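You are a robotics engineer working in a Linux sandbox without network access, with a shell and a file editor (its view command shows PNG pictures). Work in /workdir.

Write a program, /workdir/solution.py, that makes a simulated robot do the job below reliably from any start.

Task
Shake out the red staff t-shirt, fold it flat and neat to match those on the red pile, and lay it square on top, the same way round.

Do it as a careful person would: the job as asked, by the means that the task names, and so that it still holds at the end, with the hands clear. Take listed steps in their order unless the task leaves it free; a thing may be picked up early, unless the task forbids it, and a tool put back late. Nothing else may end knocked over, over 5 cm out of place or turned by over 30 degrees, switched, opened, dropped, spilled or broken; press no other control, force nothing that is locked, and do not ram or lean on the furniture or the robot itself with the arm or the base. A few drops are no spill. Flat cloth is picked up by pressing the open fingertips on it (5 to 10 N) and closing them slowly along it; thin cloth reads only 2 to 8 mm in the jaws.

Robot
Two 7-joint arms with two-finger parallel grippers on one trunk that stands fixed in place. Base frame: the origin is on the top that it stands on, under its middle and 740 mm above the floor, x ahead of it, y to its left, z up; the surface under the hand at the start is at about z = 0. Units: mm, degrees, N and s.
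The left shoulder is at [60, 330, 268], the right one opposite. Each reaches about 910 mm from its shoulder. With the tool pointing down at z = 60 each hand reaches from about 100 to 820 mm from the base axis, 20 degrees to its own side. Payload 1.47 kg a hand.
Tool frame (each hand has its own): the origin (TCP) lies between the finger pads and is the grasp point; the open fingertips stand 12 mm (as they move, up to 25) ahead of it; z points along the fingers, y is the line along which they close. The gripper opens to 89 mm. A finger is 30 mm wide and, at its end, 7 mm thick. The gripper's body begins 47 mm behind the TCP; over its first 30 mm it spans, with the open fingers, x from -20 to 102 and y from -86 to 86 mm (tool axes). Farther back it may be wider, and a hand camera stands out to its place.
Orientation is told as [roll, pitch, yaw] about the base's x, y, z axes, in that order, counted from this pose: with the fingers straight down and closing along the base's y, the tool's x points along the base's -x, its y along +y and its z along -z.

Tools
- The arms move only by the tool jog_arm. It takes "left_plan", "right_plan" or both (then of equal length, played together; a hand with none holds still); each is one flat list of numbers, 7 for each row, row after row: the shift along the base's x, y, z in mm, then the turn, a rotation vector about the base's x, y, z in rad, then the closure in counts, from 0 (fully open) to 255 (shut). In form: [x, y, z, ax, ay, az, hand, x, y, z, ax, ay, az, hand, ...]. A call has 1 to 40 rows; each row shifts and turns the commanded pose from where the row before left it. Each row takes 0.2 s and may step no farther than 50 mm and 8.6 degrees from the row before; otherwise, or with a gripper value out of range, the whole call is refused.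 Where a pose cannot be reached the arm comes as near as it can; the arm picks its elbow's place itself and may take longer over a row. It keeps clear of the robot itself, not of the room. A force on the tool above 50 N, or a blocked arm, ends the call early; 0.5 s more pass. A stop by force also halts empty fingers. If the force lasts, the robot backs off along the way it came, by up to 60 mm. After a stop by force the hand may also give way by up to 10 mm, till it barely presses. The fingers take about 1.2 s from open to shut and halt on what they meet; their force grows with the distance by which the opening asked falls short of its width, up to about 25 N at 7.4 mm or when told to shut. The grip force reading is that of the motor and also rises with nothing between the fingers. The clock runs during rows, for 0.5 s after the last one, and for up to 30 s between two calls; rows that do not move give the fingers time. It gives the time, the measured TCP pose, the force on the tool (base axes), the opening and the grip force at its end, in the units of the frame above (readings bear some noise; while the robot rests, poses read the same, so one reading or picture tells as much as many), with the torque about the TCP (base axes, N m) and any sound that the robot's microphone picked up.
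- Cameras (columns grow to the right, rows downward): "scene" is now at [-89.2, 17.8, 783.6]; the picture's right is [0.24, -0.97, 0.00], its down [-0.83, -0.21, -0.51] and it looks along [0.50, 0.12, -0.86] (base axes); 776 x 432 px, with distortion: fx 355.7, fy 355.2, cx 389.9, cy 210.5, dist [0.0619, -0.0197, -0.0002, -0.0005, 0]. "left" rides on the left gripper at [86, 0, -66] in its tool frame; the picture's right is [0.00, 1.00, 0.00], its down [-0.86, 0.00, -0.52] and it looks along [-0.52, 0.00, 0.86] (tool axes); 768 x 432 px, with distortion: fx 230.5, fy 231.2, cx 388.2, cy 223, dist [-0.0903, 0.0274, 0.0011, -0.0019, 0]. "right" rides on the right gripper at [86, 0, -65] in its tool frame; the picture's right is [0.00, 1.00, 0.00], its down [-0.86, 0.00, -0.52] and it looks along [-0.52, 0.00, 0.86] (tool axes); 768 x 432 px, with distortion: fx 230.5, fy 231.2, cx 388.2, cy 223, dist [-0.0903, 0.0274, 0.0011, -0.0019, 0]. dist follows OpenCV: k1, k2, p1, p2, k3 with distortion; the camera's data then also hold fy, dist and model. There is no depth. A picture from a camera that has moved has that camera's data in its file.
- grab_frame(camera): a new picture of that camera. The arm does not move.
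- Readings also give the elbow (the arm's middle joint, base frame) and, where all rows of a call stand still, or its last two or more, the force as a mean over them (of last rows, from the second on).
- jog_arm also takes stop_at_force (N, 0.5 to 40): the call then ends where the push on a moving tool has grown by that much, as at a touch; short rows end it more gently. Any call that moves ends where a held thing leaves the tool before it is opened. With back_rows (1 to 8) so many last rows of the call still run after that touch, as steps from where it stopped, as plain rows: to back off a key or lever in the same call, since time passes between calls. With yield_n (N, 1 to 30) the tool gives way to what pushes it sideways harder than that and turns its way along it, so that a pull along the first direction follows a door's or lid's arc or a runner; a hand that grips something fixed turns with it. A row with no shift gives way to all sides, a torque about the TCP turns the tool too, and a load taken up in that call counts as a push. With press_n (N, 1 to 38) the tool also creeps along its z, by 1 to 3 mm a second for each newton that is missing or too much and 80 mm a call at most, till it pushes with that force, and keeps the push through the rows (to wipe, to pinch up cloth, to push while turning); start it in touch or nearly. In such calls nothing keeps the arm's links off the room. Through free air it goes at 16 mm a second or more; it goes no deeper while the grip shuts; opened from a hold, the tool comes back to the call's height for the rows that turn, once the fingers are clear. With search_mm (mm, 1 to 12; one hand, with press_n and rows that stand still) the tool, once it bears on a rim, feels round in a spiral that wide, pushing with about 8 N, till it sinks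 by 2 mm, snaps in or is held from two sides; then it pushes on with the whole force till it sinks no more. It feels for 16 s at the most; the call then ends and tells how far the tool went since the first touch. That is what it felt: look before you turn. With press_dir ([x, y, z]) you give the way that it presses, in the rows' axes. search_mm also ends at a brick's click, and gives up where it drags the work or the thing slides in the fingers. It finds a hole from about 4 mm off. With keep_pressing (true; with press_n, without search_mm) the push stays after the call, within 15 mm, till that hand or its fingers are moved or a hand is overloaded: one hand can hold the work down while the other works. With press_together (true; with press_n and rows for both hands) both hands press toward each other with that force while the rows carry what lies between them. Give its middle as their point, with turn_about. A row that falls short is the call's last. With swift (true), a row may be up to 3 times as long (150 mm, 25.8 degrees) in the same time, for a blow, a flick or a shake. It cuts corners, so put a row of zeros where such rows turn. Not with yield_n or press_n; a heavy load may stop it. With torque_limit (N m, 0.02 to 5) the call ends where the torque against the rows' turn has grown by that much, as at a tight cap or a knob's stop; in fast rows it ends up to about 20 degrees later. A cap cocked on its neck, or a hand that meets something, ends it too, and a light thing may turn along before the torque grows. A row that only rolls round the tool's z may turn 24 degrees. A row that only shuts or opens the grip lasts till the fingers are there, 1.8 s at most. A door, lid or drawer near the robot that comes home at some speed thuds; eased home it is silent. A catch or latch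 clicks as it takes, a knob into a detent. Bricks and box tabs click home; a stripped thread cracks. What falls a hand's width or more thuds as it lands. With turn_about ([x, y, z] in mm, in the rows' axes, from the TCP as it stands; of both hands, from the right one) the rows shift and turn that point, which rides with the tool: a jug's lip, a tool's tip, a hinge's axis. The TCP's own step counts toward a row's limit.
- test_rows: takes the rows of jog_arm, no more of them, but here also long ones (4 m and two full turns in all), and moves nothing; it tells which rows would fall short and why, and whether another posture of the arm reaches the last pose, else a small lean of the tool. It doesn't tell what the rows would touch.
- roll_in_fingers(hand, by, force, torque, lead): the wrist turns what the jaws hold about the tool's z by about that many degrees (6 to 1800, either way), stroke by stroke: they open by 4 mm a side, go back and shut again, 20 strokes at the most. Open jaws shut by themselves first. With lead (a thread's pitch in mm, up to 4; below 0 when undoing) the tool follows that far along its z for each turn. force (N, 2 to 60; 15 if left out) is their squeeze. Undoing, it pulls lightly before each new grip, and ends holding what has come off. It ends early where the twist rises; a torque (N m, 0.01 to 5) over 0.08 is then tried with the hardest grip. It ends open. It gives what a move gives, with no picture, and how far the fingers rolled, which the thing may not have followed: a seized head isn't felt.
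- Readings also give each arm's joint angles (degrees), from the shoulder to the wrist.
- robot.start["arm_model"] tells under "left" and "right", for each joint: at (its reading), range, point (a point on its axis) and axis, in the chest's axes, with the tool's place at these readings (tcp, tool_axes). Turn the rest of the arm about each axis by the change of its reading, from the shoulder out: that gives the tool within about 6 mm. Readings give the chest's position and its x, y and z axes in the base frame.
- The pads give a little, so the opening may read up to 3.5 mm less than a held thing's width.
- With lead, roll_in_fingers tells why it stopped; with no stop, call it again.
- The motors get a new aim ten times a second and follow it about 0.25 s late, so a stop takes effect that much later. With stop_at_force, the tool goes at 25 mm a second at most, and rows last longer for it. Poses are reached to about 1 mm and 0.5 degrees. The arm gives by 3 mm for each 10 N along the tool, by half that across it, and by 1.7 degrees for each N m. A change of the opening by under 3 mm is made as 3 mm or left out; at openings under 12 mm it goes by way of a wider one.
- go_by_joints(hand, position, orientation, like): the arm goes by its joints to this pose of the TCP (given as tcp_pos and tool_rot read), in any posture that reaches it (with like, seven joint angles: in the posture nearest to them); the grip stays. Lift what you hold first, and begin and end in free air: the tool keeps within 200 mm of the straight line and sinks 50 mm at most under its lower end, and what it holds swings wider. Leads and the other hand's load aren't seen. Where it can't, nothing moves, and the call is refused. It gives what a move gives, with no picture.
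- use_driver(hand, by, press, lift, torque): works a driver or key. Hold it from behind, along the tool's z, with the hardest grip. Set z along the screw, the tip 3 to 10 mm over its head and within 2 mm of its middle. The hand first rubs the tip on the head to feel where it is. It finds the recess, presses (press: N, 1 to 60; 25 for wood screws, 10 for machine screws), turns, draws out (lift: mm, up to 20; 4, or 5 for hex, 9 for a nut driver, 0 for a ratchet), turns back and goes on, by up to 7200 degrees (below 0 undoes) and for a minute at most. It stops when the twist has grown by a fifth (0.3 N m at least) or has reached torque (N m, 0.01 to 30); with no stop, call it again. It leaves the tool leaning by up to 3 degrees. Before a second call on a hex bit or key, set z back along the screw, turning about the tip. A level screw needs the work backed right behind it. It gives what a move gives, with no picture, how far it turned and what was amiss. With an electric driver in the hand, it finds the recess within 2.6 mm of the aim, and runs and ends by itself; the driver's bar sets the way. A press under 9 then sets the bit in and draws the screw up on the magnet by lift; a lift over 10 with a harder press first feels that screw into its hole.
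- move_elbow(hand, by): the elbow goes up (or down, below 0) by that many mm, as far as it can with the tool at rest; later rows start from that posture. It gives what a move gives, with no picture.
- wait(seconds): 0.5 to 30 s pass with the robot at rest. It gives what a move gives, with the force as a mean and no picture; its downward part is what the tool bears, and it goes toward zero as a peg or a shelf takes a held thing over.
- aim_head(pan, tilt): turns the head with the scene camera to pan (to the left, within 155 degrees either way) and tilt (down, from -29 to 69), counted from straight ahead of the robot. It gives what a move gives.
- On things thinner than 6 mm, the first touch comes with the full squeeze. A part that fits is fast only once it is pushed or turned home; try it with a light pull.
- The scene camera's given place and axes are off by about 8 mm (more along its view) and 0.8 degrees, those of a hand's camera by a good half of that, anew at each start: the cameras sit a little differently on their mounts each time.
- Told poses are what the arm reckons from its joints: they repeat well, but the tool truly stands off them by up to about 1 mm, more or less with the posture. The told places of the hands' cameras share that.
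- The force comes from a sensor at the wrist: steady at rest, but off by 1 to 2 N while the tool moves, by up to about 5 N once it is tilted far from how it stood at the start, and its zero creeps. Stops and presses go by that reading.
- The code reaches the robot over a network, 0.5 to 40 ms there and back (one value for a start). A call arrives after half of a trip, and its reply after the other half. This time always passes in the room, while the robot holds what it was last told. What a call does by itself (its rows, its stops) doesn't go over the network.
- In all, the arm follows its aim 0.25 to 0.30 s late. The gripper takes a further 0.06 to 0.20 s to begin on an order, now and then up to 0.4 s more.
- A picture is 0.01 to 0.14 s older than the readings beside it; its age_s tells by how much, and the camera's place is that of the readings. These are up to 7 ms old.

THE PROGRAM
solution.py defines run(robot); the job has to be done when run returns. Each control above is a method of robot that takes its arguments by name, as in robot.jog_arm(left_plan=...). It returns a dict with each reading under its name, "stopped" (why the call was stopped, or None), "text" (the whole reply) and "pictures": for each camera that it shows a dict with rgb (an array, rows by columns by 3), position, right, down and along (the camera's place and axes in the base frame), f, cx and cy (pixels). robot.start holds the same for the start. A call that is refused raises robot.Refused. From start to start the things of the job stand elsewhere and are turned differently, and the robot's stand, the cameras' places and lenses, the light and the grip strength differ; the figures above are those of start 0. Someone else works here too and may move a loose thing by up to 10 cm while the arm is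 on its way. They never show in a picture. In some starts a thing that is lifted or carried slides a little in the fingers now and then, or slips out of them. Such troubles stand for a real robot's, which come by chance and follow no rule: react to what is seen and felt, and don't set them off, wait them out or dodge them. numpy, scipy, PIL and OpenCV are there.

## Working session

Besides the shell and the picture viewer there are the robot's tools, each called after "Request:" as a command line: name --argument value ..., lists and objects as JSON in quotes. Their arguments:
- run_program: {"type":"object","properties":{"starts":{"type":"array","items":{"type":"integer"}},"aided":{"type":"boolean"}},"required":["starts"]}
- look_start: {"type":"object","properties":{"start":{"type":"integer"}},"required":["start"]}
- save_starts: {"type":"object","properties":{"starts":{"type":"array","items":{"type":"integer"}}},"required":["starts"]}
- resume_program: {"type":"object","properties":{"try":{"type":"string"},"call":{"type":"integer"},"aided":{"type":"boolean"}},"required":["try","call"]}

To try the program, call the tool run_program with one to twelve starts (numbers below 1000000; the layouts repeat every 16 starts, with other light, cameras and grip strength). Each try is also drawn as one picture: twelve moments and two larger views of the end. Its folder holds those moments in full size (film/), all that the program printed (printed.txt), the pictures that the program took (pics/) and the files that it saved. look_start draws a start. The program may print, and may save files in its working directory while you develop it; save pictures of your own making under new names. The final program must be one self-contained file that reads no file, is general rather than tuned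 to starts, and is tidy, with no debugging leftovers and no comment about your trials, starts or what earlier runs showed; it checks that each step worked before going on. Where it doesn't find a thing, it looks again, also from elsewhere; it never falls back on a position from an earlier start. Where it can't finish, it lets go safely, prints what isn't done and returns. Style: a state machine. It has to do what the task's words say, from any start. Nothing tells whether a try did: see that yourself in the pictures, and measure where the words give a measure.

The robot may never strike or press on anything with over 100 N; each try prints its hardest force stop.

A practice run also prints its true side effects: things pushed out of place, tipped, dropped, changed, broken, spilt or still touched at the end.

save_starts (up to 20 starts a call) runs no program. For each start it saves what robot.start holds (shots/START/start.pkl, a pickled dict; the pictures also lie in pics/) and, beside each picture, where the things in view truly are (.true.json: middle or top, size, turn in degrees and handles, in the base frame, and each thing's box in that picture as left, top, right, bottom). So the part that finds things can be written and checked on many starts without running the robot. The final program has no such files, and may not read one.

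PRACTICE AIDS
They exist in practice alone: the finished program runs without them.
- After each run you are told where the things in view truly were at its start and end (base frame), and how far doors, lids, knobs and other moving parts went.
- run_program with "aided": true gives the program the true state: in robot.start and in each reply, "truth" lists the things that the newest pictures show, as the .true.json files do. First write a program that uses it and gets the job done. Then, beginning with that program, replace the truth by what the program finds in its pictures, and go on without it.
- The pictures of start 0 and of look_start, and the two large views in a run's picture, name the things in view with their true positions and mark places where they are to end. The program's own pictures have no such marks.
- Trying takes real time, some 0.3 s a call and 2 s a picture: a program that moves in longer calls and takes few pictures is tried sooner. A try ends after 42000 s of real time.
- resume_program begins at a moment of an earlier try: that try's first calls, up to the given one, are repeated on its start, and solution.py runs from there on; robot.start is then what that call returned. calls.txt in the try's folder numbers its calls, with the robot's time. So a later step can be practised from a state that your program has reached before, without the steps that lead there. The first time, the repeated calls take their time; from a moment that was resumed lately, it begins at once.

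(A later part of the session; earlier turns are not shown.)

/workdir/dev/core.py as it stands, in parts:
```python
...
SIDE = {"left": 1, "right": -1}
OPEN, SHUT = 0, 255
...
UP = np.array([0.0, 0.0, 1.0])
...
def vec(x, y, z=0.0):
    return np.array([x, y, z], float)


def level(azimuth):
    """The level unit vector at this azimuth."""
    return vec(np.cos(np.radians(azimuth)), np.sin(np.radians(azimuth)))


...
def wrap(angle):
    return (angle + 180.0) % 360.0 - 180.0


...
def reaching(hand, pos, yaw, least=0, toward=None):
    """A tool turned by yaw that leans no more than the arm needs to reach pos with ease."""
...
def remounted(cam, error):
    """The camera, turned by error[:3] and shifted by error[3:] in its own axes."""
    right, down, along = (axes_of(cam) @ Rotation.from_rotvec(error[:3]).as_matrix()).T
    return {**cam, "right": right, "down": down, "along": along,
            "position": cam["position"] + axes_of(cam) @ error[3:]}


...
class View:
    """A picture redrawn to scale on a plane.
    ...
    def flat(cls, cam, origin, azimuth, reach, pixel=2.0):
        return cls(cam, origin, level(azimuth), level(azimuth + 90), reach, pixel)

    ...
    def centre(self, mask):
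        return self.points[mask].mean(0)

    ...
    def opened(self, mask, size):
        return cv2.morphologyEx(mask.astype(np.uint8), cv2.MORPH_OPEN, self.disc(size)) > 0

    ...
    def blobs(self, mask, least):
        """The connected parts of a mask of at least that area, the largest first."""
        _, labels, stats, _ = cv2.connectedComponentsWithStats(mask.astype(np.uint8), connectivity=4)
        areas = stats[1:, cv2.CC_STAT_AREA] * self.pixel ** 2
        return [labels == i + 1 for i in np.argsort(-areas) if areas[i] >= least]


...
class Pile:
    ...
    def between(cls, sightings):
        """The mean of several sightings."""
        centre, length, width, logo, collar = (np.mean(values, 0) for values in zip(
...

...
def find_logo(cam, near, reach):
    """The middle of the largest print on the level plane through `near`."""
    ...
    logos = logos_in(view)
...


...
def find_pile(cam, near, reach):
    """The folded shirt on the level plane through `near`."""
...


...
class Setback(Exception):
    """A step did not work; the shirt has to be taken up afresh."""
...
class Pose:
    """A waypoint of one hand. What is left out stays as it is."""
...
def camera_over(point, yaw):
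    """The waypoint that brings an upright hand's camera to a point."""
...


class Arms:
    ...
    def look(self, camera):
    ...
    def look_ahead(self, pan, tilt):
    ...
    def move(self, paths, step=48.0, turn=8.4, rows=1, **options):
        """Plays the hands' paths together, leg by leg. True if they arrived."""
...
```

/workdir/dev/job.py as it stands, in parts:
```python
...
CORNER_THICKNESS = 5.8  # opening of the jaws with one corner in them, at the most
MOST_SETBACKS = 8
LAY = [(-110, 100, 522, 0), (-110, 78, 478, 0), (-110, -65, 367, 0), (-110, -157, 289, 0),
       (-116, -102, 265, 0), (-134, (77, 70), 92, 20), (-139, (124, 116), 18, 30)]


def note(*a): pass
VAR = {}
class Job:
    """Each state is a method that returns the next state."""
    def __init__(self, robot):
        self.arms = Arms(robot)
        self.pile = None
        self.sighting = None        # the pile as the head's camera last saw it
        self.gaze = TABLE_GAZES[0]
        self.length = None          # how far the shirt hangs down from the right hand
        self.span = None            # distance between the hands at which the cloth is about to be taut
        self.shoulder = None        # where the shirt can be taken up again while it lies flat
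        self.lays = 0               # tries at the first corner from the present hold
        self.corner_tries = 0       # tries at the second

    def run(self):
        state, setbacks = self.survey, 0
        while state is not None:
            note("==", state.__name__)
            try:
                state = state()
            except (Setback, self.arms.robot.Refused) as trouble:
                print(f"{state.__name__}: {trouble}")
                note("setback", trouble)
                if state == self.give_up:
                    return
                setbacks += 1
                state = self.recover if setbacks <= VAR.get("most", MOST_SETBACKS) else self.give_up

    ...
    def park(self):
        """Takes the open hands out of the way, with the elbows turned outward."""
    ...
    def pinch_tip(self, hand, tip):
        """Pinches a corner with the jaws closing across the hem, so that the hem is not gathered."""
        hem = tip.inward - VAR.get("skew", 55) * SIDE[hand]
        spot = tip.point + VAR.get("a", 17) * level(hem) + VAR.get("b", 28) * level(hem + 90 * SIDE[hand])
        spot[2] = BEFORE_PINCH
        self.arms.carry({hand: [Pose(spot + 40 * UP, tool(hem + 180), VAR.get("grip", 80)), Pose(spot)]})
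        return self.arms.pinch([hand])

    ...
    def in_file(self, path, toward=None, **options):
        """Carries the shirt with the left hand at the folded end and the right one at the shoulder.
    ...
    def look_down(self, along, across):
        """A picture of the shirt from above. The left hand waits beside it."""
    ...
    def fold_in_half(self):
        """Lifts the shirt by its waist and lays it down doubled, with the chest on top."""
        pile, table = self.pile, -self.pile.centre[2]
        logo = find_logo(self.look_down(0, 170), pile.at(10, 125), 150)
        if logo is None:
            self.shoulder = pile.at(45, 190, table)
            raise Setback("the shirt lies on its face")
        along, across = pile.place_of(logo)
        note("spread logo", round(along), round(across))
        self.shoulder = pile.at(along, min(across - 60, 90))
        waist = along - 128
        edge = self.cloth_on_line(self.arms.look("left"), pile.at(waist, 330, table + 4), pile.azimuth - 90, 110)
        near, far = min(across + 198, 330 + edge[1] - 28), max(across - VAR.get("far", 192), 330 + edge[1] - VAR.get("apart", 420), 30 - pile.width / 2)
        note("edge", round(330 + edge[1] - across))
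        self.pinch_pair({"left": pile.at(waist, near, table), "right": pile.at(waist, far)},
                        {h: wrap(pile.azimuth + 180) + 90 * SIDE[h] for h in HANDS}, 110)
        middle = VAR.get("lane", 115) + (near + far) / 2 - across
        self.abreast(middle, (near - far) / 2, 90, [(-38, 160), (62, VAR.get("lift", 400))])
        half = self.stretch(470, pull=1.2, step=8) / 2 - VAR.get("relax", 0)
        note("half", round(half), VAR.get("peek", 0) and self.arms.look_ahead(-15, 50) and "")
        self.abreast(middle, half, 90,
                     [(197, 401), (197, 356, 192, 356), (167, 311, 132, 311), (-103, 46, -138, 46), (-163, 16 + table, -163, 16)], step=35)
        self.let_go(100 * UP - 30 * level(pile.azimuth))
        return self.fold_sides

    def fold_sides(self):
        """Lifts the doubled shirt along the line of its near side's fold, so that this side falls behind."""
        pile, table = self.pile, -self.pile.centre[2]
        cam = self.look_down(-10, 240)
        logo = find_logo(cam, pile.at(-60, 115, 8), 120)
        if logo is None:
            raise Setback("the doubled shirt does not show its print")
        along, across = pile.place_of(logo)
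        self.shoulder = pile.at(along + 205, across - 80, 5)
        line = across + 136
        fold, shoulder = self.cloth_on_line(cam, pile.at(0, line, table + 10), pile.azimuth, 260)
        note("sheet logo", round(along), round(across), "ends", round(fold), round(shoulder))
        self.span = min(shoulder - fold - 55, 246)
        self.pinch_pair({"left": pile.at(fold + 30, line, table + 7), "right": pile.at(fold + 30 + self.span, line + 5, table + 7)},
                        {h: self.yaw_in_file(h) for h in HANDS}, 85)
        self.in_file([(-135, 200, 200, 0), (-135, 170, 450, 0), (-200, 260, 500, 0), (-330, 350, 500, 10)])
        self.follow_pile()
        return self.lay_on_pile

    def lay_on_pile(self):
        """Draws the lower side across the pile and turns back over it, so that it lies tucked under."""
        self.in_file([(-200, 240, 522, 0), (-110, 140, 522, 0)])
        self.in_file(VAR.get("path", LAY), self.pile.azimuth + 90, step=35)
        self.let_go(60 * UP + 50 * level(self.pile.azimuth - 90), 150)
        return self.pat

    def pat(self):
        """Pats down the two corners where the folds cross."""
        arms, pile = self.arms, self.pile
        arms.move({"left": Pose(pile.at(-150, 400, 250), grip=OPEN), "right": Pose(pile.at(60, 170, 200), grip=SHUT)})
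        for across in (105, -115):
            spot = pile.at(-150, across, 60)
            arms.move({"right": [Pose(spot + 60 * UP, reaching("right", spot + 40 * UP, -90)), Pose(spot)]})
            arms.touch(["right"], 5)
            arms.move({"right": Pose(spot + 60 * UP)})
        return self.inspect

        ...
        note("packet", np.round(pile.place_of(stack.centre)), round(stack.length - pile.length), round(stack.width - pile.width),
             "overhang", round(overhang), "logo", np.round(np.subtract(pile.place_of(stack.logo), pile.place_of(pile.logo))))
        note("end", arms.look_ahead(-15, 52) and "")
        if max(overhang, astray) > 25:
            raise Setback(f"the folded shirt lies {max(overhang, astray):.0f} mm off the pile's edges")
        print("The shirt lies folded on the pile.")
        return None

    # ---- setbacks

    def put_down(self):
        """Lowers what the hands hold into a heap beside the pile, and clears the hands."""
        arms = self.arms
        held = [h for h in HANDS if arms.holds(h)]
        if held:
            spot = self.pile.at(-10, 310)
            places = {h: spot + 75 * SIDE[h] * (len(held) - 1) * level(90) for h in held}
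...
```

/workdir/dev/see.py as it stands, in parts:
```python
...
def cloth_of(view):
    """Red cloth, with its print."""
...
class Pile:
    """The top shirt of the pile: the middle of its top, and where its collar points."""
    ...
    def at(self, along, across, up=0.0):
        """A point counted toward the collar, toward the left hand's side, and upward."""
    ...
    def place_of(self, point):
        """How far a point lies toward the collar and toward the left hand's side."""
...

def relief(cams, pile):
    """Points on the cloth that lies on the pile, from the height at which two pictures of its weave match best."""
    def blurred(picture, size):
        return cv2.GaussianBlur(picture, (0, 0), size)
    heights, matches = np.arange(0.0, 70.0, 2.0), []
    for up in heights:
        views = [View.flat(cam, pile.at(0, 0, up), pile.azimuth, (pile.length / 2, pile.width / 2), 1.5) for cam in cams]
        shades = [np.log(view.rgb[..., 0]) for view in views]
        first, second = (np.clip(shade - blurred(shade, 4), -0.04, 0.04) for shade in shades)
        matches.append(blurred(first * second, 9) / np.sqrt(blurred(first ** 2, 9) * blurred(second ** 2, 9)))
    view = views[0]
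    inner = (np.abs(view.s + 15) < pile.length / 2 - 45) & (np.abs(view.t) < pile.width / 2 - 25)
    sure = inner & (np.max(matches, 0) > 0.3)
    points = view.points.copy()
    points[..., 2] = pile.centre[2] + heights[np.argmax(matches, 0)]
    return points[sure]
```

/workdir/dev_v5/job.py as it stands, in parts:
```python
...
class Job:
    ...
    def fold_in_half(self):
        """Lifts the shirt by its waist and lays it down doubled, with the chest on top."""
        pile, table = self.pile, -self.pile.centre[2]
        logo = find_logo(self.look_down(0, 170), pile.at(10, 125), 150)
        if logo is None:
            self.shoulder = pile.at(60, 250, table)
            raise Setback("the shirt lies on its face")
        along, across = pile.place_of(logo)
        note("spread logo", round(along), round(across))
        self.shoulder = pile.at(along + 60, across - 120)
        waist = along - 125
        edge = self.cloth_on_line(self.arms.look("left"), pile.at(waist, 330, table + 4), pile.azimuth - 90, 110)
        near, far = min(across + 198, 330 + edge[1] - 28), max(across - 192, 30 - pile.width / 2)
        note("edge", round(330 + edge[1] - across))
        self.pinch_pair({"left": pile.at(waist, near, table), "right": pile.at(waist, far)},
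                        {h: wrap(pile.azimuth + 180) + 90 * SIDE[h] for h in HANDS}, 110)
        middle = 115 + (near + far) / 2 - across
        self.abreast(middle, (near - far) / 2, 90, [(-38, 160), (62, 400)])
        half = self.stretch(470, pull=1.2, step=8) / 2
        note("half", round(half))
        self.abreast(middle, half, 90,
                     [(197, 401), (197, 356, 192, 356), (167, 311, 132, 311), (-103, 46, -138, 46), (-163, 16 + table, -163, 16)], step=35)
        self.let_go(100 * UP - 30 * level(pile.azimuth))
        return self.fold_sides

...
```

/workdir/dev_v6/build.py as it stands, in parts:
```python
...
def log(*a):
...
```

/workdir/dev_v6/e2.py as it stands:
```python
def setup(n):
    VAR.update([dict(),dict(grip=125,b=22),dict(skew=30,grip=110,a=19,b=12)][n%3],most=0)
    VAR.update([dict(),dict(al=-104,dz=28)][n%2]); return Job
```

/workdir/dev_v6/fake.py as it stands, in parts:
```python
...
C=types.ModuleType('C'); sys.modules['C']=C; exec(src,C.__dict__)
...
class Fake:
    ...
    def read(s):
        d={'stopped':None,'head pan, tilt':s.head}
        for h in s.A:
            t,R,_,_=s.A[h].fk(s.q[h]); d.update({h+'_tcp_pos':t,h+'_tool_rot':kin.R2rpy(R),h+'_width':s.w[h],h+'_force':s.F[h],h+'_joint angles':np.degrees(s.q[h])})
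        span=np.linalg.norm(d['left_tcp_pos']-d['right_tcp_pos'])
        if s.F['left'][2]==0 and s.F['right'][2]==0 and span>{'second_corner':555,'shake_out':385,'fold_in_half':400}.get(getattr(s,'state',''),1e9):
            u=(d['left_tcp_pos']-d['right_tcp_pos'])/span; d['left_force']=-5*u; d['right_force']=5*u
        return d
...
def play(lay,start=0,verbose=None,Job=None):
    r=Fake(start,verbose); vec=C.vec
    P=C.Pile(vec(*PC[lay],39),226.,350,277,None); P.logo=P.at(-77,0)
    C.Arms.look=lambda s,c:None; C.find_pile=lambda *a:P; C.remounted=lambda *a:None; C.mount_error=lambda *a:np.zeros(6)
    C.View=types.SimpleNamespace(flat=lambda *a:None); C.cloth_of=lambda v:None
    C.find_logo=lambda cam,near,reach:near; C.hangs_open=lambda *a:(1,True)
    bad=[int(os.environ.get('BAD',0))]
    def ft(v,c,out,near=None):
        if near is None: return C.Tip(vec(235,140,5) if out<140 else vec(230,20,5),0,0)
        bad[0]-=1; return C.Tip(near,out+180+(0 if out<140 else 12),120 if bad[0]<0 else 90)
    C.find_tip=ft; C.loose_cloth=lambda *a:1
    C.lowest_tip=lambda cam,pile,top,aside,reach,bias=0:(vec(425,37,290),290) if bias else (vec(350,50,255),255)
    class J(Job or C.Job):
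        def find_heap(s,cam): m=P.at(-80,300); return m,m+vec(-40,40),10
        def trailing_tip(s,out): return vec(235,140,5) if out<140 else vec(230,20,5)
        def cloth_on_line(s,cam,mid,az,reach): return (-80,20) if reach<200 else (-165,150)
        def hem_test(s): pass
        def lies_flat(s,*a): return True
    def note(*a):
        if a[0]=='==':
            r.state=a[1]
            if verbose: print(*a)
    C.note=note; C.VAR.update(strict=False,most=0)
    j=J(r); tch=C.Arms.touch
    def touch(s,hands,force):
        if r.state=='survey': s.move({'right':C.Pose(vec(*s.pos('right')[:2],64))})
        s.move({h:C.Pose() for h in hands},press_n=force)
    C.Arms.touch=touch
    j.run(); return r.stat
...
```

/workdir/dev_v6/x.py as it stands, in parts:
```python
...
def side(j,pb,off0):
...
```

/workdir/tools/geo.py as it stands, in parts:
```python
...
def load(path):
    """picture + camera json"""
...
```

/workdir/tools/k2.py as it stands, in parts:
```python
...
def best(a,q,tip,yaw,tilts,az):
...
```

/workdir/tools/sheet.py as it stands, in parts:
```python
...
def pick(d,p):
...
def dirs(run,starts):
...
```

```bash
cd /workdir && python - <<'E'
s=open('dev/see.py').read()
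s=s[:s.index('def relief')]+'''def relief(cams, pile):
    """Points on the cloth that lies on the pile, from the heights at which two pictures of its weave match best."""
    def blurred(picture, size):
        return cv2.GaussianBlur(picture, (0, 0), size)
    heights, matches = np.arange(0.0, 70.0, 2.0), []
    for up in heights:
        views = [View.flat(cam, pile.at(0, 0, up), pile.azimuth, (pile.length / 2, pile.width / 2), 1.5) for cam in cams]
        shades = [np.log(view.rgb[..., 0]) for view in views]
        first, second = (np.clip(shade - blurred(shade, 4), -0.04, 0.04) for shade in shades)
        matches.append(blurred(first * second, 9) / np.sqrt(blurred(first ** 2, 9) * blurred(second ** 2, 9) + 1e-12))
    view, height = views[0], heights[np.argmax(matches, 0)]
    even = cv2.morphologyEx(height, cv2.MORPH_GRADIENT, np.ones((3, 3))) < 8
    inner = (np.abs(view.s + 20) < pile.length / 2 - 40) & (np.abs(view.t) < pile.width / 2 - 25)
    sure = np.any(view.blobs(inner & even & (np.max(matches, 0) > 0.25), 5000) or [inner & False], 0)
    return np.column_stack([view.points[sure][:, :2], pile.centre[2] + height[sure]])


def humps_in(points, above):
    """The tops of the humps that rise above a height, the highest first."""
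    humps = []
    while np.count_nonzero(points[:, 2] > above) > 100:
        crest = points[points[:, 2] >= np.sort(points[:, 2])[-100]]
        humps.append(crest[np.argmin(np.linalg.norm(crest - np.median(crest, 0), axis=1))])
        points = points[np.linalg.norm(points - humps[-1], axis=1) > 55]
    return humps


def jutting(cam, pile, up):
    """How far cloth sticks out of the line of the folded end, or of a side."""
    view = View.flat(cam, pile.at(0, 0, up), pile.azimuth, (260, 220), 1.5)
    cloth = view.blobs(view.opened(cloth_of(view), 6), 0)[0]
    edges = [np.where(cloth, reach, 0).max(axis) for reach, axis in ((-view.s, 0), (view.t, 1), (-view.t, 1))]
    return max(edge.max() - np.median(edge[edge > 0]) for edge in edges)
'''
open('dev/see.py','w').write(s)
E
cat dev/x.py | head -20; python dev/build.py dev dev/e2.py; cat > dev/t14.py <<'E'
import sys; sys.path[:0]=['/workdir/tools','/workdir/dev']
from sheet import *
for run in sys.argv[1:]:
  for d in dirs(run,'all'):
    L=open(d+'/log.txt').read()
    if '== inspect' not in L: continue
    m=[l for l in L.splitlines() if l.startswith('pile')][-1]; n=[float(x) for x in re.findall(r'-?\d+\.\d*',m)]; err=np.array(n[9:15])/[57,57,57,1,1,1]
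    P=Pile(np.array(n[:3]),n[3],n[4],n[5],np.array(n[6:9]))
    cams=[remounted(load(pick(d,f'inspect:right:{i}')),err) for i in (-2,-1)]
    pts=relief(cams,P); H=humps_in(pts,P.centre[2]+30)
    print(d[5:],'jut',[round(jutting(c,P,18)) for c in cams],'n',len(pts),np.percentile(pts[:,2]-P.centre[2],[5,50,95]).round(),[(*map(round,P.place_of(h)),round(h[2]-P.centre[2])) for h in H[:3]],len(H),[l for l in L.splitlines() if l.startswith('packet')][-1][7:])
E
python dev/t14.py 029 030
```

```text
"""helpers for resumed experiments"""
import sys
sys.path[:0]=['/workdir/dev','/workdir/tools']
from core import *
from exp import Spy,log,drive
PC={'A':(538,-194),'B':(574,-229),'C':(538,-265),'D':(467,-265),'E':(503,-229)}
def resumed(robot,lay,shut=HANDS):
    sp=Spy(robot); j=Job(sp); j.sp=sp
    j.pile=Pile(vec(*PC[lay],39),226.,365.,280.,None)
    for h in shut: j.arms.grip[h]=SHUT
    return j
def pair(c,heading,half,z,yaw,grip=None,lean_in=0):
    def f(h,s):
        p=vec(c[0],c[1],z)+s*half*level(heading+90)
        y=heading+(yaw[h] if isinstance(yaw,dict) else s*yaw)
        R=reaching(h,p,y)
        if lean_in: R=tool(0,lean_in,heading-90*s)@TOOL_DOWN.T@R
        return Pose(p,R,grip)
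    return f
def go(j,*fs,**k):
029_start200 jut [6, 4] n 25914 [18. 24. 38.] [(-97, -92, 46), (4, 14, 34), (-121, 103, 34)] 5 [-4.  1.] -4 22 overhang 12 logo [4. 5.]
029_start201 jut [16, 16] n 25389 [18. 26. 32.] [(-132, -79, 36), (8, -23, 32), (-51, 103, 32)] 6 [-10.   4.] 4 19 overhang 13 logo [1. 4.]
029_start202 jut [18, 8] n 27524 [22. 28. 36.] [(-38, -37, 36), (-119, 101, 36), (17, -24, 34)] 7 [-4.  4.] 9 17 overhang 13 logo [4. 5.]
029_start203 jut [24, 14] n 25900 [18. 24. 34.] [(-13, 12, 36), (-133, -102, 36), (-103, 93, 32)] 4 [-12.  -1.] 16 19 overhang 20 logo [-1.  3.]
029_start204 jut [26, 19] n 25729 [20. 26. 34.] [(-134, -90, 36), (-43, -57, 34), (52, -29, 34)] 4 [-14.   2.] 7 12 overhang 18 logo [-2. -1.]
029_start205 jut [14, 14] n 24277 [16. 28. 38.] [(30, 33, 40), (-131, -64, 40), (-29, 105, 38)] 8 [-8. 11.] 8 10 overhang 16 logo [ 0. -4.]
029_start206 jut [12, 8] n 27088 [24. 30. 36.] [(-64, -35, 38), (-4, -14, 36), (-2, 56, 36)] 8 [-2.  7.] 6 10 overhang 12 logo [9. 2.]
029_start207 jut [10, 8] n 25909 [20. 32. 44.] [(-85, -95, 48), (57, 94, 44), (-4, 52, 44)] 11 [0. 2.] -5 26 overhang 15 logo [17. -3.]
029_start208 jut [21, 16] n 25777 [18. 30. 40.] [(-114, -77, 42), (-6, -14, 38), (-68, -29, 36)] 8 [-12.   8.] 3 14 overhang 16 logo [-4. -2.]
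029_start209 jut [3, 4] n 25716 [20. 32. 46.] [(-130, -81, 48), (-17, 25, 46), (-80, -47, 44)] 11 [-5.  5.] -4 0 overhang 6 logo [-3. -0.]
029_start210 jut [20, 14] n 26842 [20. 30. 42.] [(-129, -74, 44), (-79, -35, 40), (-12, -36, 36)] 7 [-4.  3.] 23 4 overhang 16 logo [4. 0.]
029_start211 jut [30, 22] n 26921 [20. 26. 34.] [(-125, -83, 38), (-63, -92, 34), (-77, 90, 32)] 6 [-12.   4.] 23 20 overhang 23 logo [6. 3.]
030_start176 jut [6, 6] n 25578 [24. 30. 40.] [(46, -23, 42), (-80, -59, 40), (-23, -43, 40)] 7 [5. 4.] 8 2 overhang 9 logo [22. -5.]
030_start177 jut [8, 4] n 25053 [24. 34. 46.] [(-85, -68, 48), (19, 19, 42), (-50, -16, 40)] 13 [-7.  6.] -11 -1 overhang 6 logo [-5. -7.]
030_start178 jut [30, 22] n 24993 [20. 30. 36.] [(-103, -83, 38), (56, 16, 38), (81, 82, 34)] 7 [-10.   7.] 24 9 overhang 22 logo [ 8. -6.]
030_start179 jut [6, 4] n 25400 [14. 24. 36.] [(10, 64, 38), (66, 32, 36), (-53, 74, 34)] 4 [4. 6.] 7 10 overhang 11 logo [25.  7.]
030_start180 jut [9, 3] n 25687 [20. 26. 34.] [(3, 74, 34), (-108, 93, 34), (68, 63, 34)] 5 [1. 9.] 12 1 overhang 9 logo [18.  1.]
030_start181 jut [6, 4] n 24323 [16. 26. 38.] [(-87, -88, 42), (45, 102, 38), (-102, 83, 34)] 4 [7. 3.] 11 18 overhang 12 logo [18.  4.]
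030_start182 jut [6, 3] n 25416 [20. 28. 44.] [(36, 76, 46), (92, 75, 42), (-19, 100, 42)] 7 [5. 9.] 9 9 overhang 14 logo [30.  5.]
030_start183 jut [14, 6] n 25990 [22. 34. 46.] [(-45, -92, 50), (33, 43, 46), (-26, 68, 44)] 11 [ 5. -1.] 17 18 overhang 13 logo [33.  4.]
030_start184 jut [8, 8] n 24675 [22. 30. 44.] [(-104, -79, 48), (70, 58, 40), (-13, 49, 36)] 8 [6. 9.] 5 3 overhang 10 logo [33. -8.]
030_start185 jut [9, 8] n 26398 [20. 30. 38.] [(32, 18, 42), (-22, 45, 38), (-131, -105, 38)] 7 [5. 3.] 11 8 overhang 10 logo [22.  4.]
030_start186 jut [10, 10] n 27579 [20. 32. 38.] [(93, 97, 42), (22, -2, 38), (-72, -72, 38)] 12 [3. 7.] 7 20 overhang 16 logo [24.  3.]
030_start187 jut [6, 8] n 26246 [22. 28. 36.] [(-84, -90, 38), (73, 3, 38), (96, 78, 36)] 7 [7. 5.] 4 10 overhang 10 logo [28.  2.]
```

```bash
cd /workdir && python - <<'E'
s=open('dev/job.py').read()
def rep(a,b):
    global s
    assert s.count(a)==1,(a,s.count(a)); s=s.replace(a,b)
rep('''hem = tip.inward - VAR.get("skew", 55) * SIDE[hand]
        spot = tip.point + VAR.get("a", 17) * level(hem) + VAR.get("b", 28) * level(hem + 90 * SIDE[hand])''','''hem = tip.inward - 55 * SIDE[hand]
        spot = tip.point + 17 * level(hem) + 22 * level(hem + 90 * SIDE[hand])''')
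rep('VAR.get("grip", 80)','125')
rep('max(across - VAR.get("far", 192), 330 + edge[1] - VAR.get("apart", 420), 30 - pile.width / 2)','max(across - 196, 330 + edge[1] - 428, 30 - pile.width / 2)')
rep('VAR.get("lane", 115)','VAR.get("lane", 97)')
rep('VAR.get("lift", 400)','400')
rep(' - VAR.get("relax", 0)','')
rep(', VAR.get("peek", 0) and self.arms.look_ahead(-15, 50) and "")',')')
rep('waist = along - 128','waist = along - 125')
rep('''LAY = [(-110, 100, 522, 0), (-110, 78, 478, 0), (-110, -65, 367, 0), (-110, -157, 289, 0),
       (-116, -102, 265, 0), (-134, (77, 70), 92, 20), (-139, (124, 116), 18, 30)]
''','')
rep('MOST_SETBACKS = 8','HEM_SPAN = 410          # distance between the hands that hold a hem with no fold caught in it, at the least\nMOST_SETBACKS = 6')
rep('''        self.in_file([(-200, 240, 522, 0), (-110, 140, 522, 0)])
        self.in_file(VAR.get("path", LAY), self.pile.azimuth + 90, step=35)''','''        AL = VAR.get("al", -112)
        self.in_file([(-200, 240, 522, 0), (AL, 140, 522, 0)])
        self.in_file([(AL, 100, 522, 20), (AL, 78, 478, 46), (AL, -65, 367, 66), (AL, -157, 289, 78), (AL - 6, -102, 265, 76),
                      (-138, (77, 70), 92, 20), (-143, (124, 116), 18, 30)], self.pile.azimuth + 90, step=35)''')
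rep('cam = self.look_down(-10, 240)\n        logo = find_logo(cam, pile.at(-60, 115, 8), 120)','cam = self.look_down(-10, 225)\n        logo = find_logo(cam, pile.at(-60, 100, 8), 120)')
rep('''        line = across + 136
''','''        if self.creased and self.setbacks < MOST_SETBACKS / 2:
            raise Setback("the shirt did not lie smooth when it was spread")
        line = across + 136
''')
rep('''        note("edge", round(330 + edge[1] - across))
''','''        note("edge", round(330 + edge[1] - across))
        self.creased = self.span < HEM_SPAN or 330 + edge[1] - across < 205
''')
rep('''        self.corner_tries = 0       # tries at the second
''','''        self.corner_tries = 0       # tries at the second
        self.creased = False        # whether the spread shirt lacked some of its width
        self.setbacks = 0
''')
rep('state, setbacks = self.survey, 0','state = self.survey')
rep('''                setbacks += 1
                state = self.recover if setbacks <= VAR''','''                self.setbacks += 1
                state = self.recover if self.setbacks <= VAR''')
a=s.index('    def pat(self):'); b=s.index('    # ---- setbacks')
s=s[:a]+'''    def look_at_top(self):
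        """Pictures of the pile's top from its near side and from its folded end."""
        arms, pile, cams = self.arms, self.pile, []
        for along, across, up, turn in ((0, 110, 360, 90), (-150, 0, 300, 0)):
            pose = camera_over(pile.at(along, across, up), wrap(pile.azimuth + turn))
            arms.move({"right": Pose(pose.pos, pose.rot, OPEN)})
            cams.append(arms.look("right"))
        return cams

    def pat(self):
        """Pats down the humps in the folded shirt."""
        arms, pile = self.arms, self.pile
        self.shoulder = pile.at(130, -95, 20)
        arms.move({"left": Pose(pile.at(-150, 400, 250), grip=OPEN), "right": Pose(pile.at(60, 170, 200))})
        for _ in range(2):
            humps = humps_in(relief(self.look_at_top(), pile), pile.centre[2] + 30)
            note("humps", [(*map(round, pile.place_of(h)), round(h[2] - pile.centre[2])) for h in humps])
            for hump in humps[:4]:
                over = vec(*hump[:2], pile.centre[2] + 105)
                arms.move({"right": [Pose(over, reaching("right", over, -90), SHUT), Pose(over - 60 * UP)]})
                arms.touch(["right"], 8)
                arms.move({"right": Pose(over)})
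        return self.inspect

    def inspect(self):
        """Measures how the folded shirt lies on the pile."""
        pile = self.pile
        cams = self.look_at_top()
        self.park()
        note("end", self.arms.look_ahead(-15, 52) and "")
        sightings = [find_pile(cam, pile.logo + 24 * UP, 150) for cam in cams]
        if None in sightings:
            raise Setback("the folded shirt is not square")
        stack = Pile.between(sightings)
        growth = np.array([stack.length - pile.length, stack.width - pile.width])
        flaws = (("overhangs the pile by", max(np.abs(pile.place_of(stack.centre)) + growth / 2), 22),
                 ("lies off the pile's middle by", abs(pile.place_of(stack.logo)[1] - pile.place_of(pile.logo)[1]), 20),
                 ("has a corner that sticks out by", jutting(cams[1], pile, 18), 14),
                 ("rises to", max((hump[2] for hump in humps_in(relief(cams, pile), 0)), default=0) - pile.centre[2], 45))
        note("packet", np.round(pile.place_of(stack.centre)), growth.round(), [round(f[1]) for f in flaws],
             "logo", np.round(np.subtract(pile.place_of(stack.logo), pile.place_of(pile.logo))))
        for flaw, size, most in flaws:
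            if size > most:
                raise Setback(f"the folded shirt {flaw} {size:.0f} mm")
        print("The shirt lies folded on the pile.")
        return None

'''+s[b:]
open('dev/job.py','w').write(s)
f=open('dev/fake.py').read()
f=f.replace("C.find_tip=ft;","C.relief=lambda *a:0; C.humps_in=lambda p,z:[P.at(-125,-105,35),P.at(95,100,35),P.at(100,-100,35),P.at(-125,100,35)]; C.jutting=lambda *a:0; C.find_tip=ft;").replace("'shake_out':385","'shake_out':425")
open('dev/fake.py','w').write(f)
E
cat > dev/e5.py <<'E'
# whole job, then forced recoveries: from the packet, and from the doubled sheet
class E(Job):
    passes=0
    def inspect(s):
        try: Job.inspect(s)
        except Setback as e: log('gate',e)
        s.passes=1; raise Setback('forced from packet')
    def fold_in_half(s):
        if s.passes==2:
            cam=s.look_down(0,170); logo=find_logo(cam,s.pile.at(10,125),150); log('spread logo',None if logo is None else np.round(s.pile.place_of(logo))); return None
        n=Job.fold_in_half(s); log('creased',s.creased); s.creased=s.passes==1; s.setbacks=0
        if s.passes==1: s.passes=2
        return n
def setup(n):
    VAR.update(most=3,al=[-112,-106][n//2%2]); return E
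E
python dev/build.py dev dev/e5.py; python dev/fake.py | tail -8
```

```text
fold_sides     left  | e  0 z523 q1  46 m 35/4 | e  0 z503 q1  41 m 43/4 | e  0 z506 q1  50 m 42/4 | e  0 z526 q1  64 m 35/4 | e  0 z526 q1  56 m 34/4
fold_sides     right | e  0 z545 q1  31 m 21/4 | e  0 z550 q1  26 m 22/4 | e  0 z522 q1  23 m 12/4 | e  0 z462 q1  27 m  3/4 | e  0 z516 q1  29 m 11/4
lay_on_pile    left  | e  0 z411 q1  57 m 25/7 | e  0 z347 q1  45 m 45/7 | e  0 z355 q1  49 m 50/4 | e  0 z427 q1  65 m 39/4 | e  0 z424 q1  57 m 41/4
lay_on_pile    right | e  0 z533 q1  29 m 26/4 | e  0 z538 q1  22 m 26/4 | e  0 z510 q1  15 m 15/4 | e  0 z457 q1  30 m  4/4 | e  0 z501 q1  27 m 15/4
pat            left  | e  0 z477 q1  49 m 21/4 | e  0 z519 q1  38 m 27/4 | e  0 z508 q1  41 m 25/4 | e  0 z450 q1  52 m 18/4 | e  0 z458 q1  52 m 19/4
pat            right | e  0 z432 q1  44 m 30/4 | e  0 z426 q1  37 m 29/4 | e  0 z444 q1  38 m 19/4 | e  0 z492 q1  53 m 11/4 | e  0 z466 q1  48 m 20/4
inspect        right | e  0 z504 q1  42 m  3/7 | e  0 z503 q1  35 m  3/7 | e  0 z508 q1  37 m  1/7 | e  0 z481 q1  52 m 12/7 | e  0 z493 q1  47 m  7/7
inspect        left  | e  0 z472 q1  40 m 19/7 | e  0 z487 q1  33 m 15/7 | e  0 z479 q1  41 m 20/7 | e  0 z438 q1  59 m 18/4 | e  0 z453 q1  49 m 19/4
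```

```bash
cd /workdir && sed -i 's#n//2%2#n//16%2#' dev/e5.py && python dev/build.py dev dev/e5.py
```

```text
(no output)
```

Request:
run_program --starts '[220,224,225,226,227,228,234,241,242,245,246,249]' --aided true

```text
start 220: the program ran to its end; ended at 523 s after 274 calls; force stops 0; side effects: none; picture: runs/040_start220/film.png
truly, at the start (base frame, mm): red staff t-shirt middle [375.0, 44.0, 46.0], its own corners (two of the hem, then the upper outer ends) [[430.0, -48.0, 2.0], [415.0, -14.0, 1.0], [477.0, 21.0, 30.0], [469.0, 9.0, 4.0]], the middle of its top edge [341.0, 95.0, 80.0], 12% lying open; folded staff t-shirt middle [574.0, -229.0, 29.0], turned 136.0 degrees; folded staff t-shirt middle [573.0, -236.0, 9.0], turned 134.0 degrees
truly, at the end (base frame, mm): red staff t-shirt middle [494.0, -83.0, 9.0], its own corners (two of the hem, then the upper outer ends) [[627.0, 53.0, -166.0], [630.0, 60.0, -154.0], [299.0, -181.0, 16.0], [408.0, -97.0, 1.0]], the middle of its top edge [431.0, -172.0, 31.0], 44% lying open; folded staff t-shirt middle [574.0, -229.0, 29.0], turned 136.0 degrees; folded staff t-shirt middle [573.0, -236.0, 9.0], turned 134.0 degrees
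The shirt lies folded on the pile.
inspect: forced from packet
fold_sides: the shirt did not lie smooth when it was spread

start 224: the program ran to its end; ended at 615 s after 313 calls; force stops 0; side effects: none; picture: runs/040_start224/film.png
truly, at the start (base frame, mm): red staff t-shirt middle [350.0, 86.0, 46.0], its own corners (two of the hem, then the upper outer ends) [[355.0, -21.0, 2.0], [357.0, 16.0, 1.0], [428.0, 18.0, 30.0], [416.0, 12.0, 4.0]], the middle of its top edge [344.0, 148.0, 80.0], 12% lying open; folded staff t-shirt middle [538.0, -194.0, 29.0], turned 136.0 degrees; folded staff t-shirt middle [537.0, -201.0, 9.0], turned 134.0 degrees; laundry basket middle [286.0, -463.0, 45.0], turned 135.0 degrees
truly, at the end (base frame, mm): red staff t-shirt middle [465.0, -93.0, 25.0], its own corners (two of the hem, then the upper outer ends) [[536.0, 150.0, 4.0], [688.0, -1.0, -136.0], [515.0, -218.0, 48.0], [226.0, -146.0, 2.0]], the middle of its top edge [499.0, -206.0, 41.0], 51% lying open; folded staff t-shirt middle [538.0, -194.0, 29.0], turned 136.0 degrees
The shirt lies folded on the pile.
inspect: forced from packet
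fold_sides: the shirt did not lie smooth when it was spread
first_corner: the shirt slipped out of the fingers

start 225: the program ran to its end; ended at 625 s after 332 calls; force stops 1, the hardest at 50 N; side effects: none; picture: runs/040_start225/film.png
truly, at the start (base frame, mm): red staff t-shirt middle [433.0, 37.0, 46.0], its own corners (two of the hem, then the upper outer ends) [[473.0, -62.0, 2.0], [463.0, -27.0, 1.0], [530.0, -2.0, 30.0], [519.0, -12.0, 4.0]], the middle of its top edge [406.0, 94.0, 79.0], 12% lying open; folded staff t-shirt middle [574.0, -229.0, 29.0], turned 136.0 degrees; folded staff t-shirt middle [573.0, -236.0, 9.0], turned 134.0 degrees; laundry basket middle [322.0, -499.0, 45.0], turned 135.0 degrees
truly, at the end (base frame, mm): red staff t-shirt middle [363.0, -27.0, 32.0], its own corners (two of the hem, then the upper outer ends) [[291.0, 150.0, 5.0], [243.0, -54.0, 12.0], [344.0, -133.0, 1.0], [466.0, 27.0, 2.0]], the middle of its top edge [353.0, -28.0, 1.0], 18% lying open; laundry basket middle [322.0, -499.0, 45.0], turned 135.0 degrees
The shirt lies folded on the pile.
inspect: forced from packet
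fold_in_half: the shirt lies on its face
second_corner: no corner hangs down between the hands
shake_out: the shirt would not hang open
Not done: the shirt does not lie neatly folded on the pile.

start 226: the program ran to its end; ended at 492 s after 266 calls; force stops 0; side effects: none; picture: runs/040_start226/film.png
truly, at the start (base frame, mm): red staff t-shirt middle [337.0, 5.0, 46.0], its own corners (two of the hem, then the upper outer ends) [[350.0, -101.0, 2.0], [349.0, -64.0, 1.0], [420.0, -58.0, 30.0], [408.0, -65.0, 4.0]], the middle of its top edge [327.0, 66.0, 80.0], 12% lying open; folded staff t-shirt middle [538.0, -265.0, 29.0], turned 136.0 degrees; folded staff t-shirt middle [537.0, -272.0, 9.0], turned 134.0 degrees; laundry basket middle [286.0, -534.0, 45.0], turned 135.0 degrees
truly, at the end (base frame, mm): red staff t-shirt middle [490.0, -156.0, 15.0], its own corners (two of the hem, then the upper outer ends) [[778.0, -158.0, -136.0], [515.0, 141.0, -147.0], [199.0, -156.0, 19.0], [516.0, -425.0, 40.0]], the middle of its top edge [429.0, -191.0, 41.0], 50% lying open; folded staff t-shirt middle [538.0, -264.0, 29.0], turned 136.0 degrees
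The shirt lies folded on the pile.
inspect: forced from packet
fold_sides: the shirt did not lie smooth when it was spread

start 227: the program ran to its end; ended at 677 s after 346 calls; force stops 0; side effects: none; picture: runs/040_start227/film.png
truly, at the start (base frame, mm): red staff t-shirt middle [275.0, 6.0, 46.0], its own corners (two of the hem, then the upper outer ends) [[284.0, -100.0, 2.0], [285.0, -64.0, 1.0], [356.0, -60.0, 30.0], [343.0, -67.0, 4.0]], the middle of its top edge [268.0, 68.0, 80.0], 12% lying open; folded staff t-shirt middle [467.0, -265.0, 29.0], turned 136.0 degrees; folded staff t-shirt middle [467.0, -272.0, 9.0], turned 134.0 degrees
truly, at the end (base frame, mm): red staff t-shirt middle [404.0, -147.0, 21.0], its own corners (two of the hem, then the upper outer ends) [[482.0, 126.0, -110.0], [625.0, -69.0, -117.0], [382.0, -411.0, 43.0], [229.0, -77.0, 1.0]], the middle of its top edge [302.0, -224.0, 19.0], 44% lying open; folded staff t-shirt middle [468.0, -265.0, 29.0], turned 136.0 degrees
The shirt lies folded on the pile.
inspect: forced from packet
first_corner: a hand did not get where it was sent
fold_sides: the shirt did not lie smooth when it was spread
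take_shoulder: the shoulder could not be pinched

start 228: the program ran to its end; ended at 602 s after 317 calls; force stops 0; side effects: none; picture: runs/040_start228/film.png
truly, at the start (base frame, mm): red staff t-shirt middle [343.0, 74.0, 46.0], its own corners (two of the hem, then the upper outer ends) [[370.0, -29.0, 2.0], [365.0, 7.0, 1.0], [434.0, 23.0, 30.0], [423.0, 14.0, 4.0]], the middle of its top edge [325.0, 133.0, 80.0], 12% lying open; folded staff t-shirt middle [538.0, -194.0, 29.0], turned 136.0 degrees; folded staff t-shirt middle [537.0, -201.0, 9.0], turned 134.0 degrees
truly, at the end (base frame, mm): red staff t-shirt middle [479.0, -86.0, 16.0], its own corners (two of the hem, then the upper outer ends) [[769.0, -62.0, -139.0], [505.0, 189.0, -134.0], [210.0, -65.0, 1.0], [541.0, -330.0, 40.0]], the middle of its top edge [412.0, -143.0, 41.0], 51% lying open; folded staff t-shirt middle [538.0, -194.0, 29.0], turned 136.0 degrees; folded staff t-shirt middle [537.0, -201.0, 9.0], turned 134.0 degrees
The shirt lies folded on the pile.
inspect: forced from packet
fold_sides: the shirt did not lie smooth when it was spread

start 234: the program ran to its end; ended at 485 s after 272 calls; force stops 0; side effects: none; picture: runs/040_start234/film.png
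truly, at the start (base frame, mm): red staff t-shirt middle [352.0, 38.0, 46.0], its own corners (two of the hem, then the upper outer ends) [[388.0, -62.0, 2.0], [379.0, -27.0, 1.0], [447.0, -5.0, 30.0], [436.0, -14.0, 4.0]], the middle of its top edge [328.0, 96.0, 79.0], 12% lying open; folded staff t-shirt middle [503.0, -229.0, 29.0], turned 136.0 degrees; folded staff t-shirt middle [502.0, -236.0, 9.0], turned 134.0 degrees
truly, at the end (base frame, mm): red staff t-shirt middle [440.0, -96.0, 9.0], its own corners (two of the hem, then the upper outer ends) [[701.0, -101.0, -164.0], [477.0, 173.0, -165.0], [150.0, -90.0, 3.0], [527.0, -319.0, 40.0]], the middle of its top edge [371.0, -154.0, 12.0], 50% lying open; folded staff t-shirt middle [503.0, -229.0, 29.0], turned 136.0 degrees; folded staff t-shirt middle [502.0, -236.0, 9.0], turned 134.0 degrees
The shirt lies folded on the pile.
inspect: forced from packet
fold_sides: the shirt did not lie smooth when it was spread

start 241: the program ran to its end; ended at 518 s after 280 calls; force stops 0; side effects: none; picture: runs/040_start241/film.png
truly, at the start (base frame, mm): red staff t-shirt middle [433.0, 37.0, 46.0], its own corners (two of the hem, then the upper outer ends) [[473.0, -62.0, 2.0], [463.0, -27.0, 1.0], [530.0, -2.0, 30.0], [519.0, -12.0, 4.0]], the middle of its top edge [406.0, 93.0, 79.0], 12% lying open; folded staff t-shirt middle [574.0, -229.0, 29.0], turned 136.0 degrees; folded staff t-shirt middle [573.0, -236.0, 9.0], turned 134.0 degrees; laundry basket middle [322.0, -499.0, 45.0], turned 135.0 degrees
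truly, at the end (base frame, mm): red staff t-shirt middle [533.0, -129.0, 14.0], its own corners (two of the hem, then the upper outer ends) [[817.0, -114.0, -145.0], [573.0, 144.0, -155.0], [225.0, -122.0, 12.0], [538.0, -384.0, 40.0]], the middle of its top edge [471.0, -162.0, 41.0], 48% lying open; folded staff t-shirt middle [574.0, -229.0, 29.0], turned 136.0 degrees; folded staff t-shirt middle [573.0, -236.0, 9.0], turned 134.0 degrees
The shirt lies folded on the pile.
inspect: forced from packet
fold_sides: the shirt did not lie smooth when it was spread

start 242: the program ran to its end; ended at 494 s after 262 calls; force stops 0; side effects: none; picture: runs/040_start242/film.png
truly, at the start (base frame, mm): red staff t-shirt middle [337.0, 5.0, 46.0], its own corners (two of the hem, then the upper outer ends) [[350.0, -101.0, 2.0], [349.0, -64.0, 1.0], [420.0, -58.0, 30.0], [408.0, -65.0, 4.0]], the middle of its top edge [327.0, 66.0, 80.0], 12% lying open; folded staff t-shirt middle [538.0, -265.0, 29.0], turned 136.0 degrees; folded staff t-shirt middle [537.0, -272.0, 9.0], turned 134.0 degrees
truly, at the end (base frame, mm): red staff t-shirt middle [468.0, -166.0, 16.0], its own corners (two of the hem, then the upper outer ends) [[765.0, -134.0, -112.0], [474.0, 151.0, -134.0], [159.0, -129.0, 4.0], [522.0, -488.0, 13.0]], the middle of its top edge [425.0, -199.0, 42.0], 56% lying open; folded staff t-shirt middle [538.0, -265.0, 29.0], turned 136.0 degrees; folded staff t-shirt middle [537.0, -272.0, 9.0], turned 134.0 degrees
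The shirt lies folded on the pile.
inspect: forced from packet
fold_sides: the shirt did not lie smooth when it was spread

start 245: the program ran to its end; ended at 513 s after 270 calls; force stops 0; side effects: none; picture: runs/040_start245/film.png
truly, at the start (base frame, mm): red staff t-shirt middle [344.0, 85.0, 46.0], its own corners (two of the hem, then the upper outer ends) [[350.0, -22.0, 2.0], [352.0, 14.0, 1.0], [423.0, 17.0, 30.0], [411.0, 11.0, 4.0]], the middle of its top edge [338.0, 146.0, 80.0], 12% lying open; folded staff t-shirt middle [538.0, -194.0, 29.0], turned 136.0 degrees; folded staff t-shirt middle [537.0, -201.0, 9.0], turned 134.0 degrees; laundry basket middle [286.0, -463.0, 45.0], turned 135.0 degrees
truly, at the end (base frame, mm): red staff t-shirt middle [463.0, -58.0, 14.0], its own corners (two of the hem, then the upper outer ends) [[746.0, -54.0, -157.0], [490.0, 224.0, -114.0], [176.0, -46.0, 1.0], [572.0, -250.0, 49.0]], the middle of its top edge [400.0, -131.0, 21.0], 49% lying open; folded staff t-shirt middle [538.0, -194.0, 29.0], turned 136.0 degrees; folded staff t-shirt middle [537.0, -201.0, 9.0], turned 134.0 degrees
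The shirt lies folded on the pile.
inspect: forced from packet
fold_sides: the shirt did not lie smooth when it was spread

start 246: the program ran to its end; ended at 525 s after 280 calls; force stops 0; side effects: none; picture: runs/040_start246/film.png
truly, at the start (base frame, mm): red staff t-shirt middle [303.0, 53.0, 47.0], its own corners (two of the hem, then the upper outer ends) [[366.0, -34.0, 2.0], [347.0, -2.0, 1.0], [406.0, 39.0, 30.0], [399.0, 26.0, 4.0]], the middle of its top edge [264.0, 101.0, 81.0], 12% lying open; folded staff t-shirt middle [538.0, -194.0, 29.0], turned 136.0 degrees; folded staff t-shirt middle [537.0, -201.0, 9.0], turned 134.0 degrees
truly, at the end (base frame, mm): red staff t-shirt middle [469.0, -80.0, 22.0], its own corners (two of the hem, then the upper outer ends) [[636.0, 45.0, -149.0], [563.0, 130.0, -76.0], [269.0, -174.0, 1.0], [440.0, -161.0, 61.0]], the middle of its top edge [411.0, -118.0, 12.0], 47% lying open; folded staff t-shirt middle [538.0, -194.0, 29.0], turned 136.0 degrees; folded staff t-shirt middle [537.0, -201.0, 9.0], turned 134.0 degrees
The shirt lies folded on the pile.
inspect: forced from packet
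fold_sides: the shirt did not lie smooth when it was spread

start 249: the program ran to its end; ended at 544 s after 288 calls; force stops 0; side effects: none; picture: runs/040_start249/film.png
truly, at the start (base frame, mm): red staff t-shirt middle [287.0, 7.0, 46.0], its own corners (two of the hem, then the upper outer ends) [[311.0, -97.0, 2.0], [307.0, -61.0, 1.0], [377.0, -46.0, 30.0], [365.0, -55.0, 4.0]], the middle of its top edge [270.0, 67.0, 80.0], 12% lying open; folded staff t-shirt middle [468.0, -265.0, 29.0], turned 136.0 degrees; folded staff t-shirt middle [467.0, -272.0, 9.0], turned 134.0 degrees
truly, at the end (base frame, mm): red staff t-shirt middle [418.0, -153.0, 14.0], its own corners (two of the hem, then the upper outer ends) [[702.0, -154.0, -137.0], [453.0, 100.0, -167.0], [143.0, -158.0, 5.0], [445.0, -297.0, 43.0]], the middle of its top edge [362.0, -221.0, 42.0], 45% lying open; folded staff t-shirt middle [468.0, -264.0, 29.0], turned 136.0 degrees; folded staff t-shirt middle [467.0, -272.0, 9.0], turned 134.0 degrees
The shirt lies folded on the pile.
inspect: forced from packet
fold_sides: the shirt did not lie smooth when it was spread
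```

```bash
cd /workdir; python tools/sheet.py viz/c.png 6 60 0.8 230,200,10 040 all inspect:right:0 && python tools/pk.py 040 | cut -c1-100; grep -H -E "^packet|^var \{'" runs/040_start*/log.txt | sed 's#runs/040_start##; s#/log.txt##' | paste - - | cut -c1-130
```

```text
(738, 1926, 3)
220 top 79.0 neck ( 171    0 41) C (-176  136 46) ( 160  147 49) ( 167 -134 57) (-169 -130 63) own (
224 top 70.0 neck ( 179   -6 41) C (-172  136 60) ( 157  146 38) ( 161 -146 51) (-178 -124 52) own (
225 top 70.0 neck ( 170    3 41) C (-163  140 46) ( 139  143 42) ( 168 -136 57) (-170 -133 50) own (
226 top 80.0 neck ( 160    6 41) C (-182  134 57) ( 133  138 58) ( 155 -133 54) (-176 -117 58) own (
227 top 72.0 neck ( 167   20 41) C (-182  138 52) ( 143  141 55) ( 163 -147 51) (-180 -120 70) own (
228 top 71.0 neck ( 167   -8 41) C (-174  131 54) ( 145  136 54) ( 162 -135 60) (-192 -117 58) own (
234 top 71.0 neck ( 171    7 41) C (-178  136 58) ( 153  146 57) ( 161 -152 44) (-174 -120 60) own (
241 top 76.0 neck ( 175   26 41) C (-179  133 54) ( 148  151 44) ( 172 -139 48) (-171 -114 57) own (
242 top 75.0 neck ( 170   11 45) C (-176  129 55) ( 150  149 60) ( 163 -144 35) (-186 -109 66) own (
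245 top 71.0 neck ( 184    6 41) C (-174  134 59) ( 163  143 40) ( 170 -145 43) (-158 -126 60) own (
246 top 72.0 neck ( 187   -8 40) C (-172  137 61) ( 167  147 42) ( 168 -144 44) (-169 -111 61) own (
249 top 72.0 neck ( 171   10 41) C (-179  138 50) ( 157  146 62) ( 158 -145 54) (-178 -109 66) own (
220:var {'most': 3, 'al': -106}	220:packet [2. 2.] [11.  9.] [7, 1, 4, 40] logo [21.  1.]
224:var {'most': 3, 'al': -112}	224:packet [4. 2.] [12. 15.] [10, 1, 3, 32] logo [18.  1.]
225:var {'most': 3, 'al': -112}	225:packet [ 2. -2.] [ 3. 14.] [9, 4, 6, 34] logo [14. -4.]
226:var {'most': 3, 'al': -112}	226:packet [0. 3.] [9. 5.] [6, 7, 4, 36] logo [12. -7.]
227:var {'most': 3, 'al': -112}	227:packet [2. 1.] [10. 12.] [7, 5, 6, 34] logo [12. -5.]
228:var {'most': 3, 'al': -112}	228:packet [-3.  3.] [15.  3.] [11, 4, 6, 36] logo [10. -4.]
234:var {'most': 3, 'al': -112}	234:packet [ 3. -2.] [ 2. 18.] [11, 5, 7, 34] logo [18. -5.]
241:var {'most': 3, 'al': -106}	241:packet [3. 4.] [6. 7.] [7, 1, 8, 36] logo [16.  1.]
242:var {'most': 3, 'al': -106}	242:packet [-1.  3.] [14. 12.] [10, 3, 10, 38] logo [25. -3.]
245:var {'most': 3, 'al': -106}	245:packet [5. 2.] [7. 5.] [8, 5, 4, 34] logo [30.  5.]
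246:var {'most': 3, 'al': -106}	246:packet [3. 5.] [ 9. 13.] [11, 1, 12, 38] logo [24.  1.]
249:var {'most': 3, 'al': -106}	249:packet [4. 2.] [ 8. 13.] [9, 6, 8, 34] logo [12.  6.]
```

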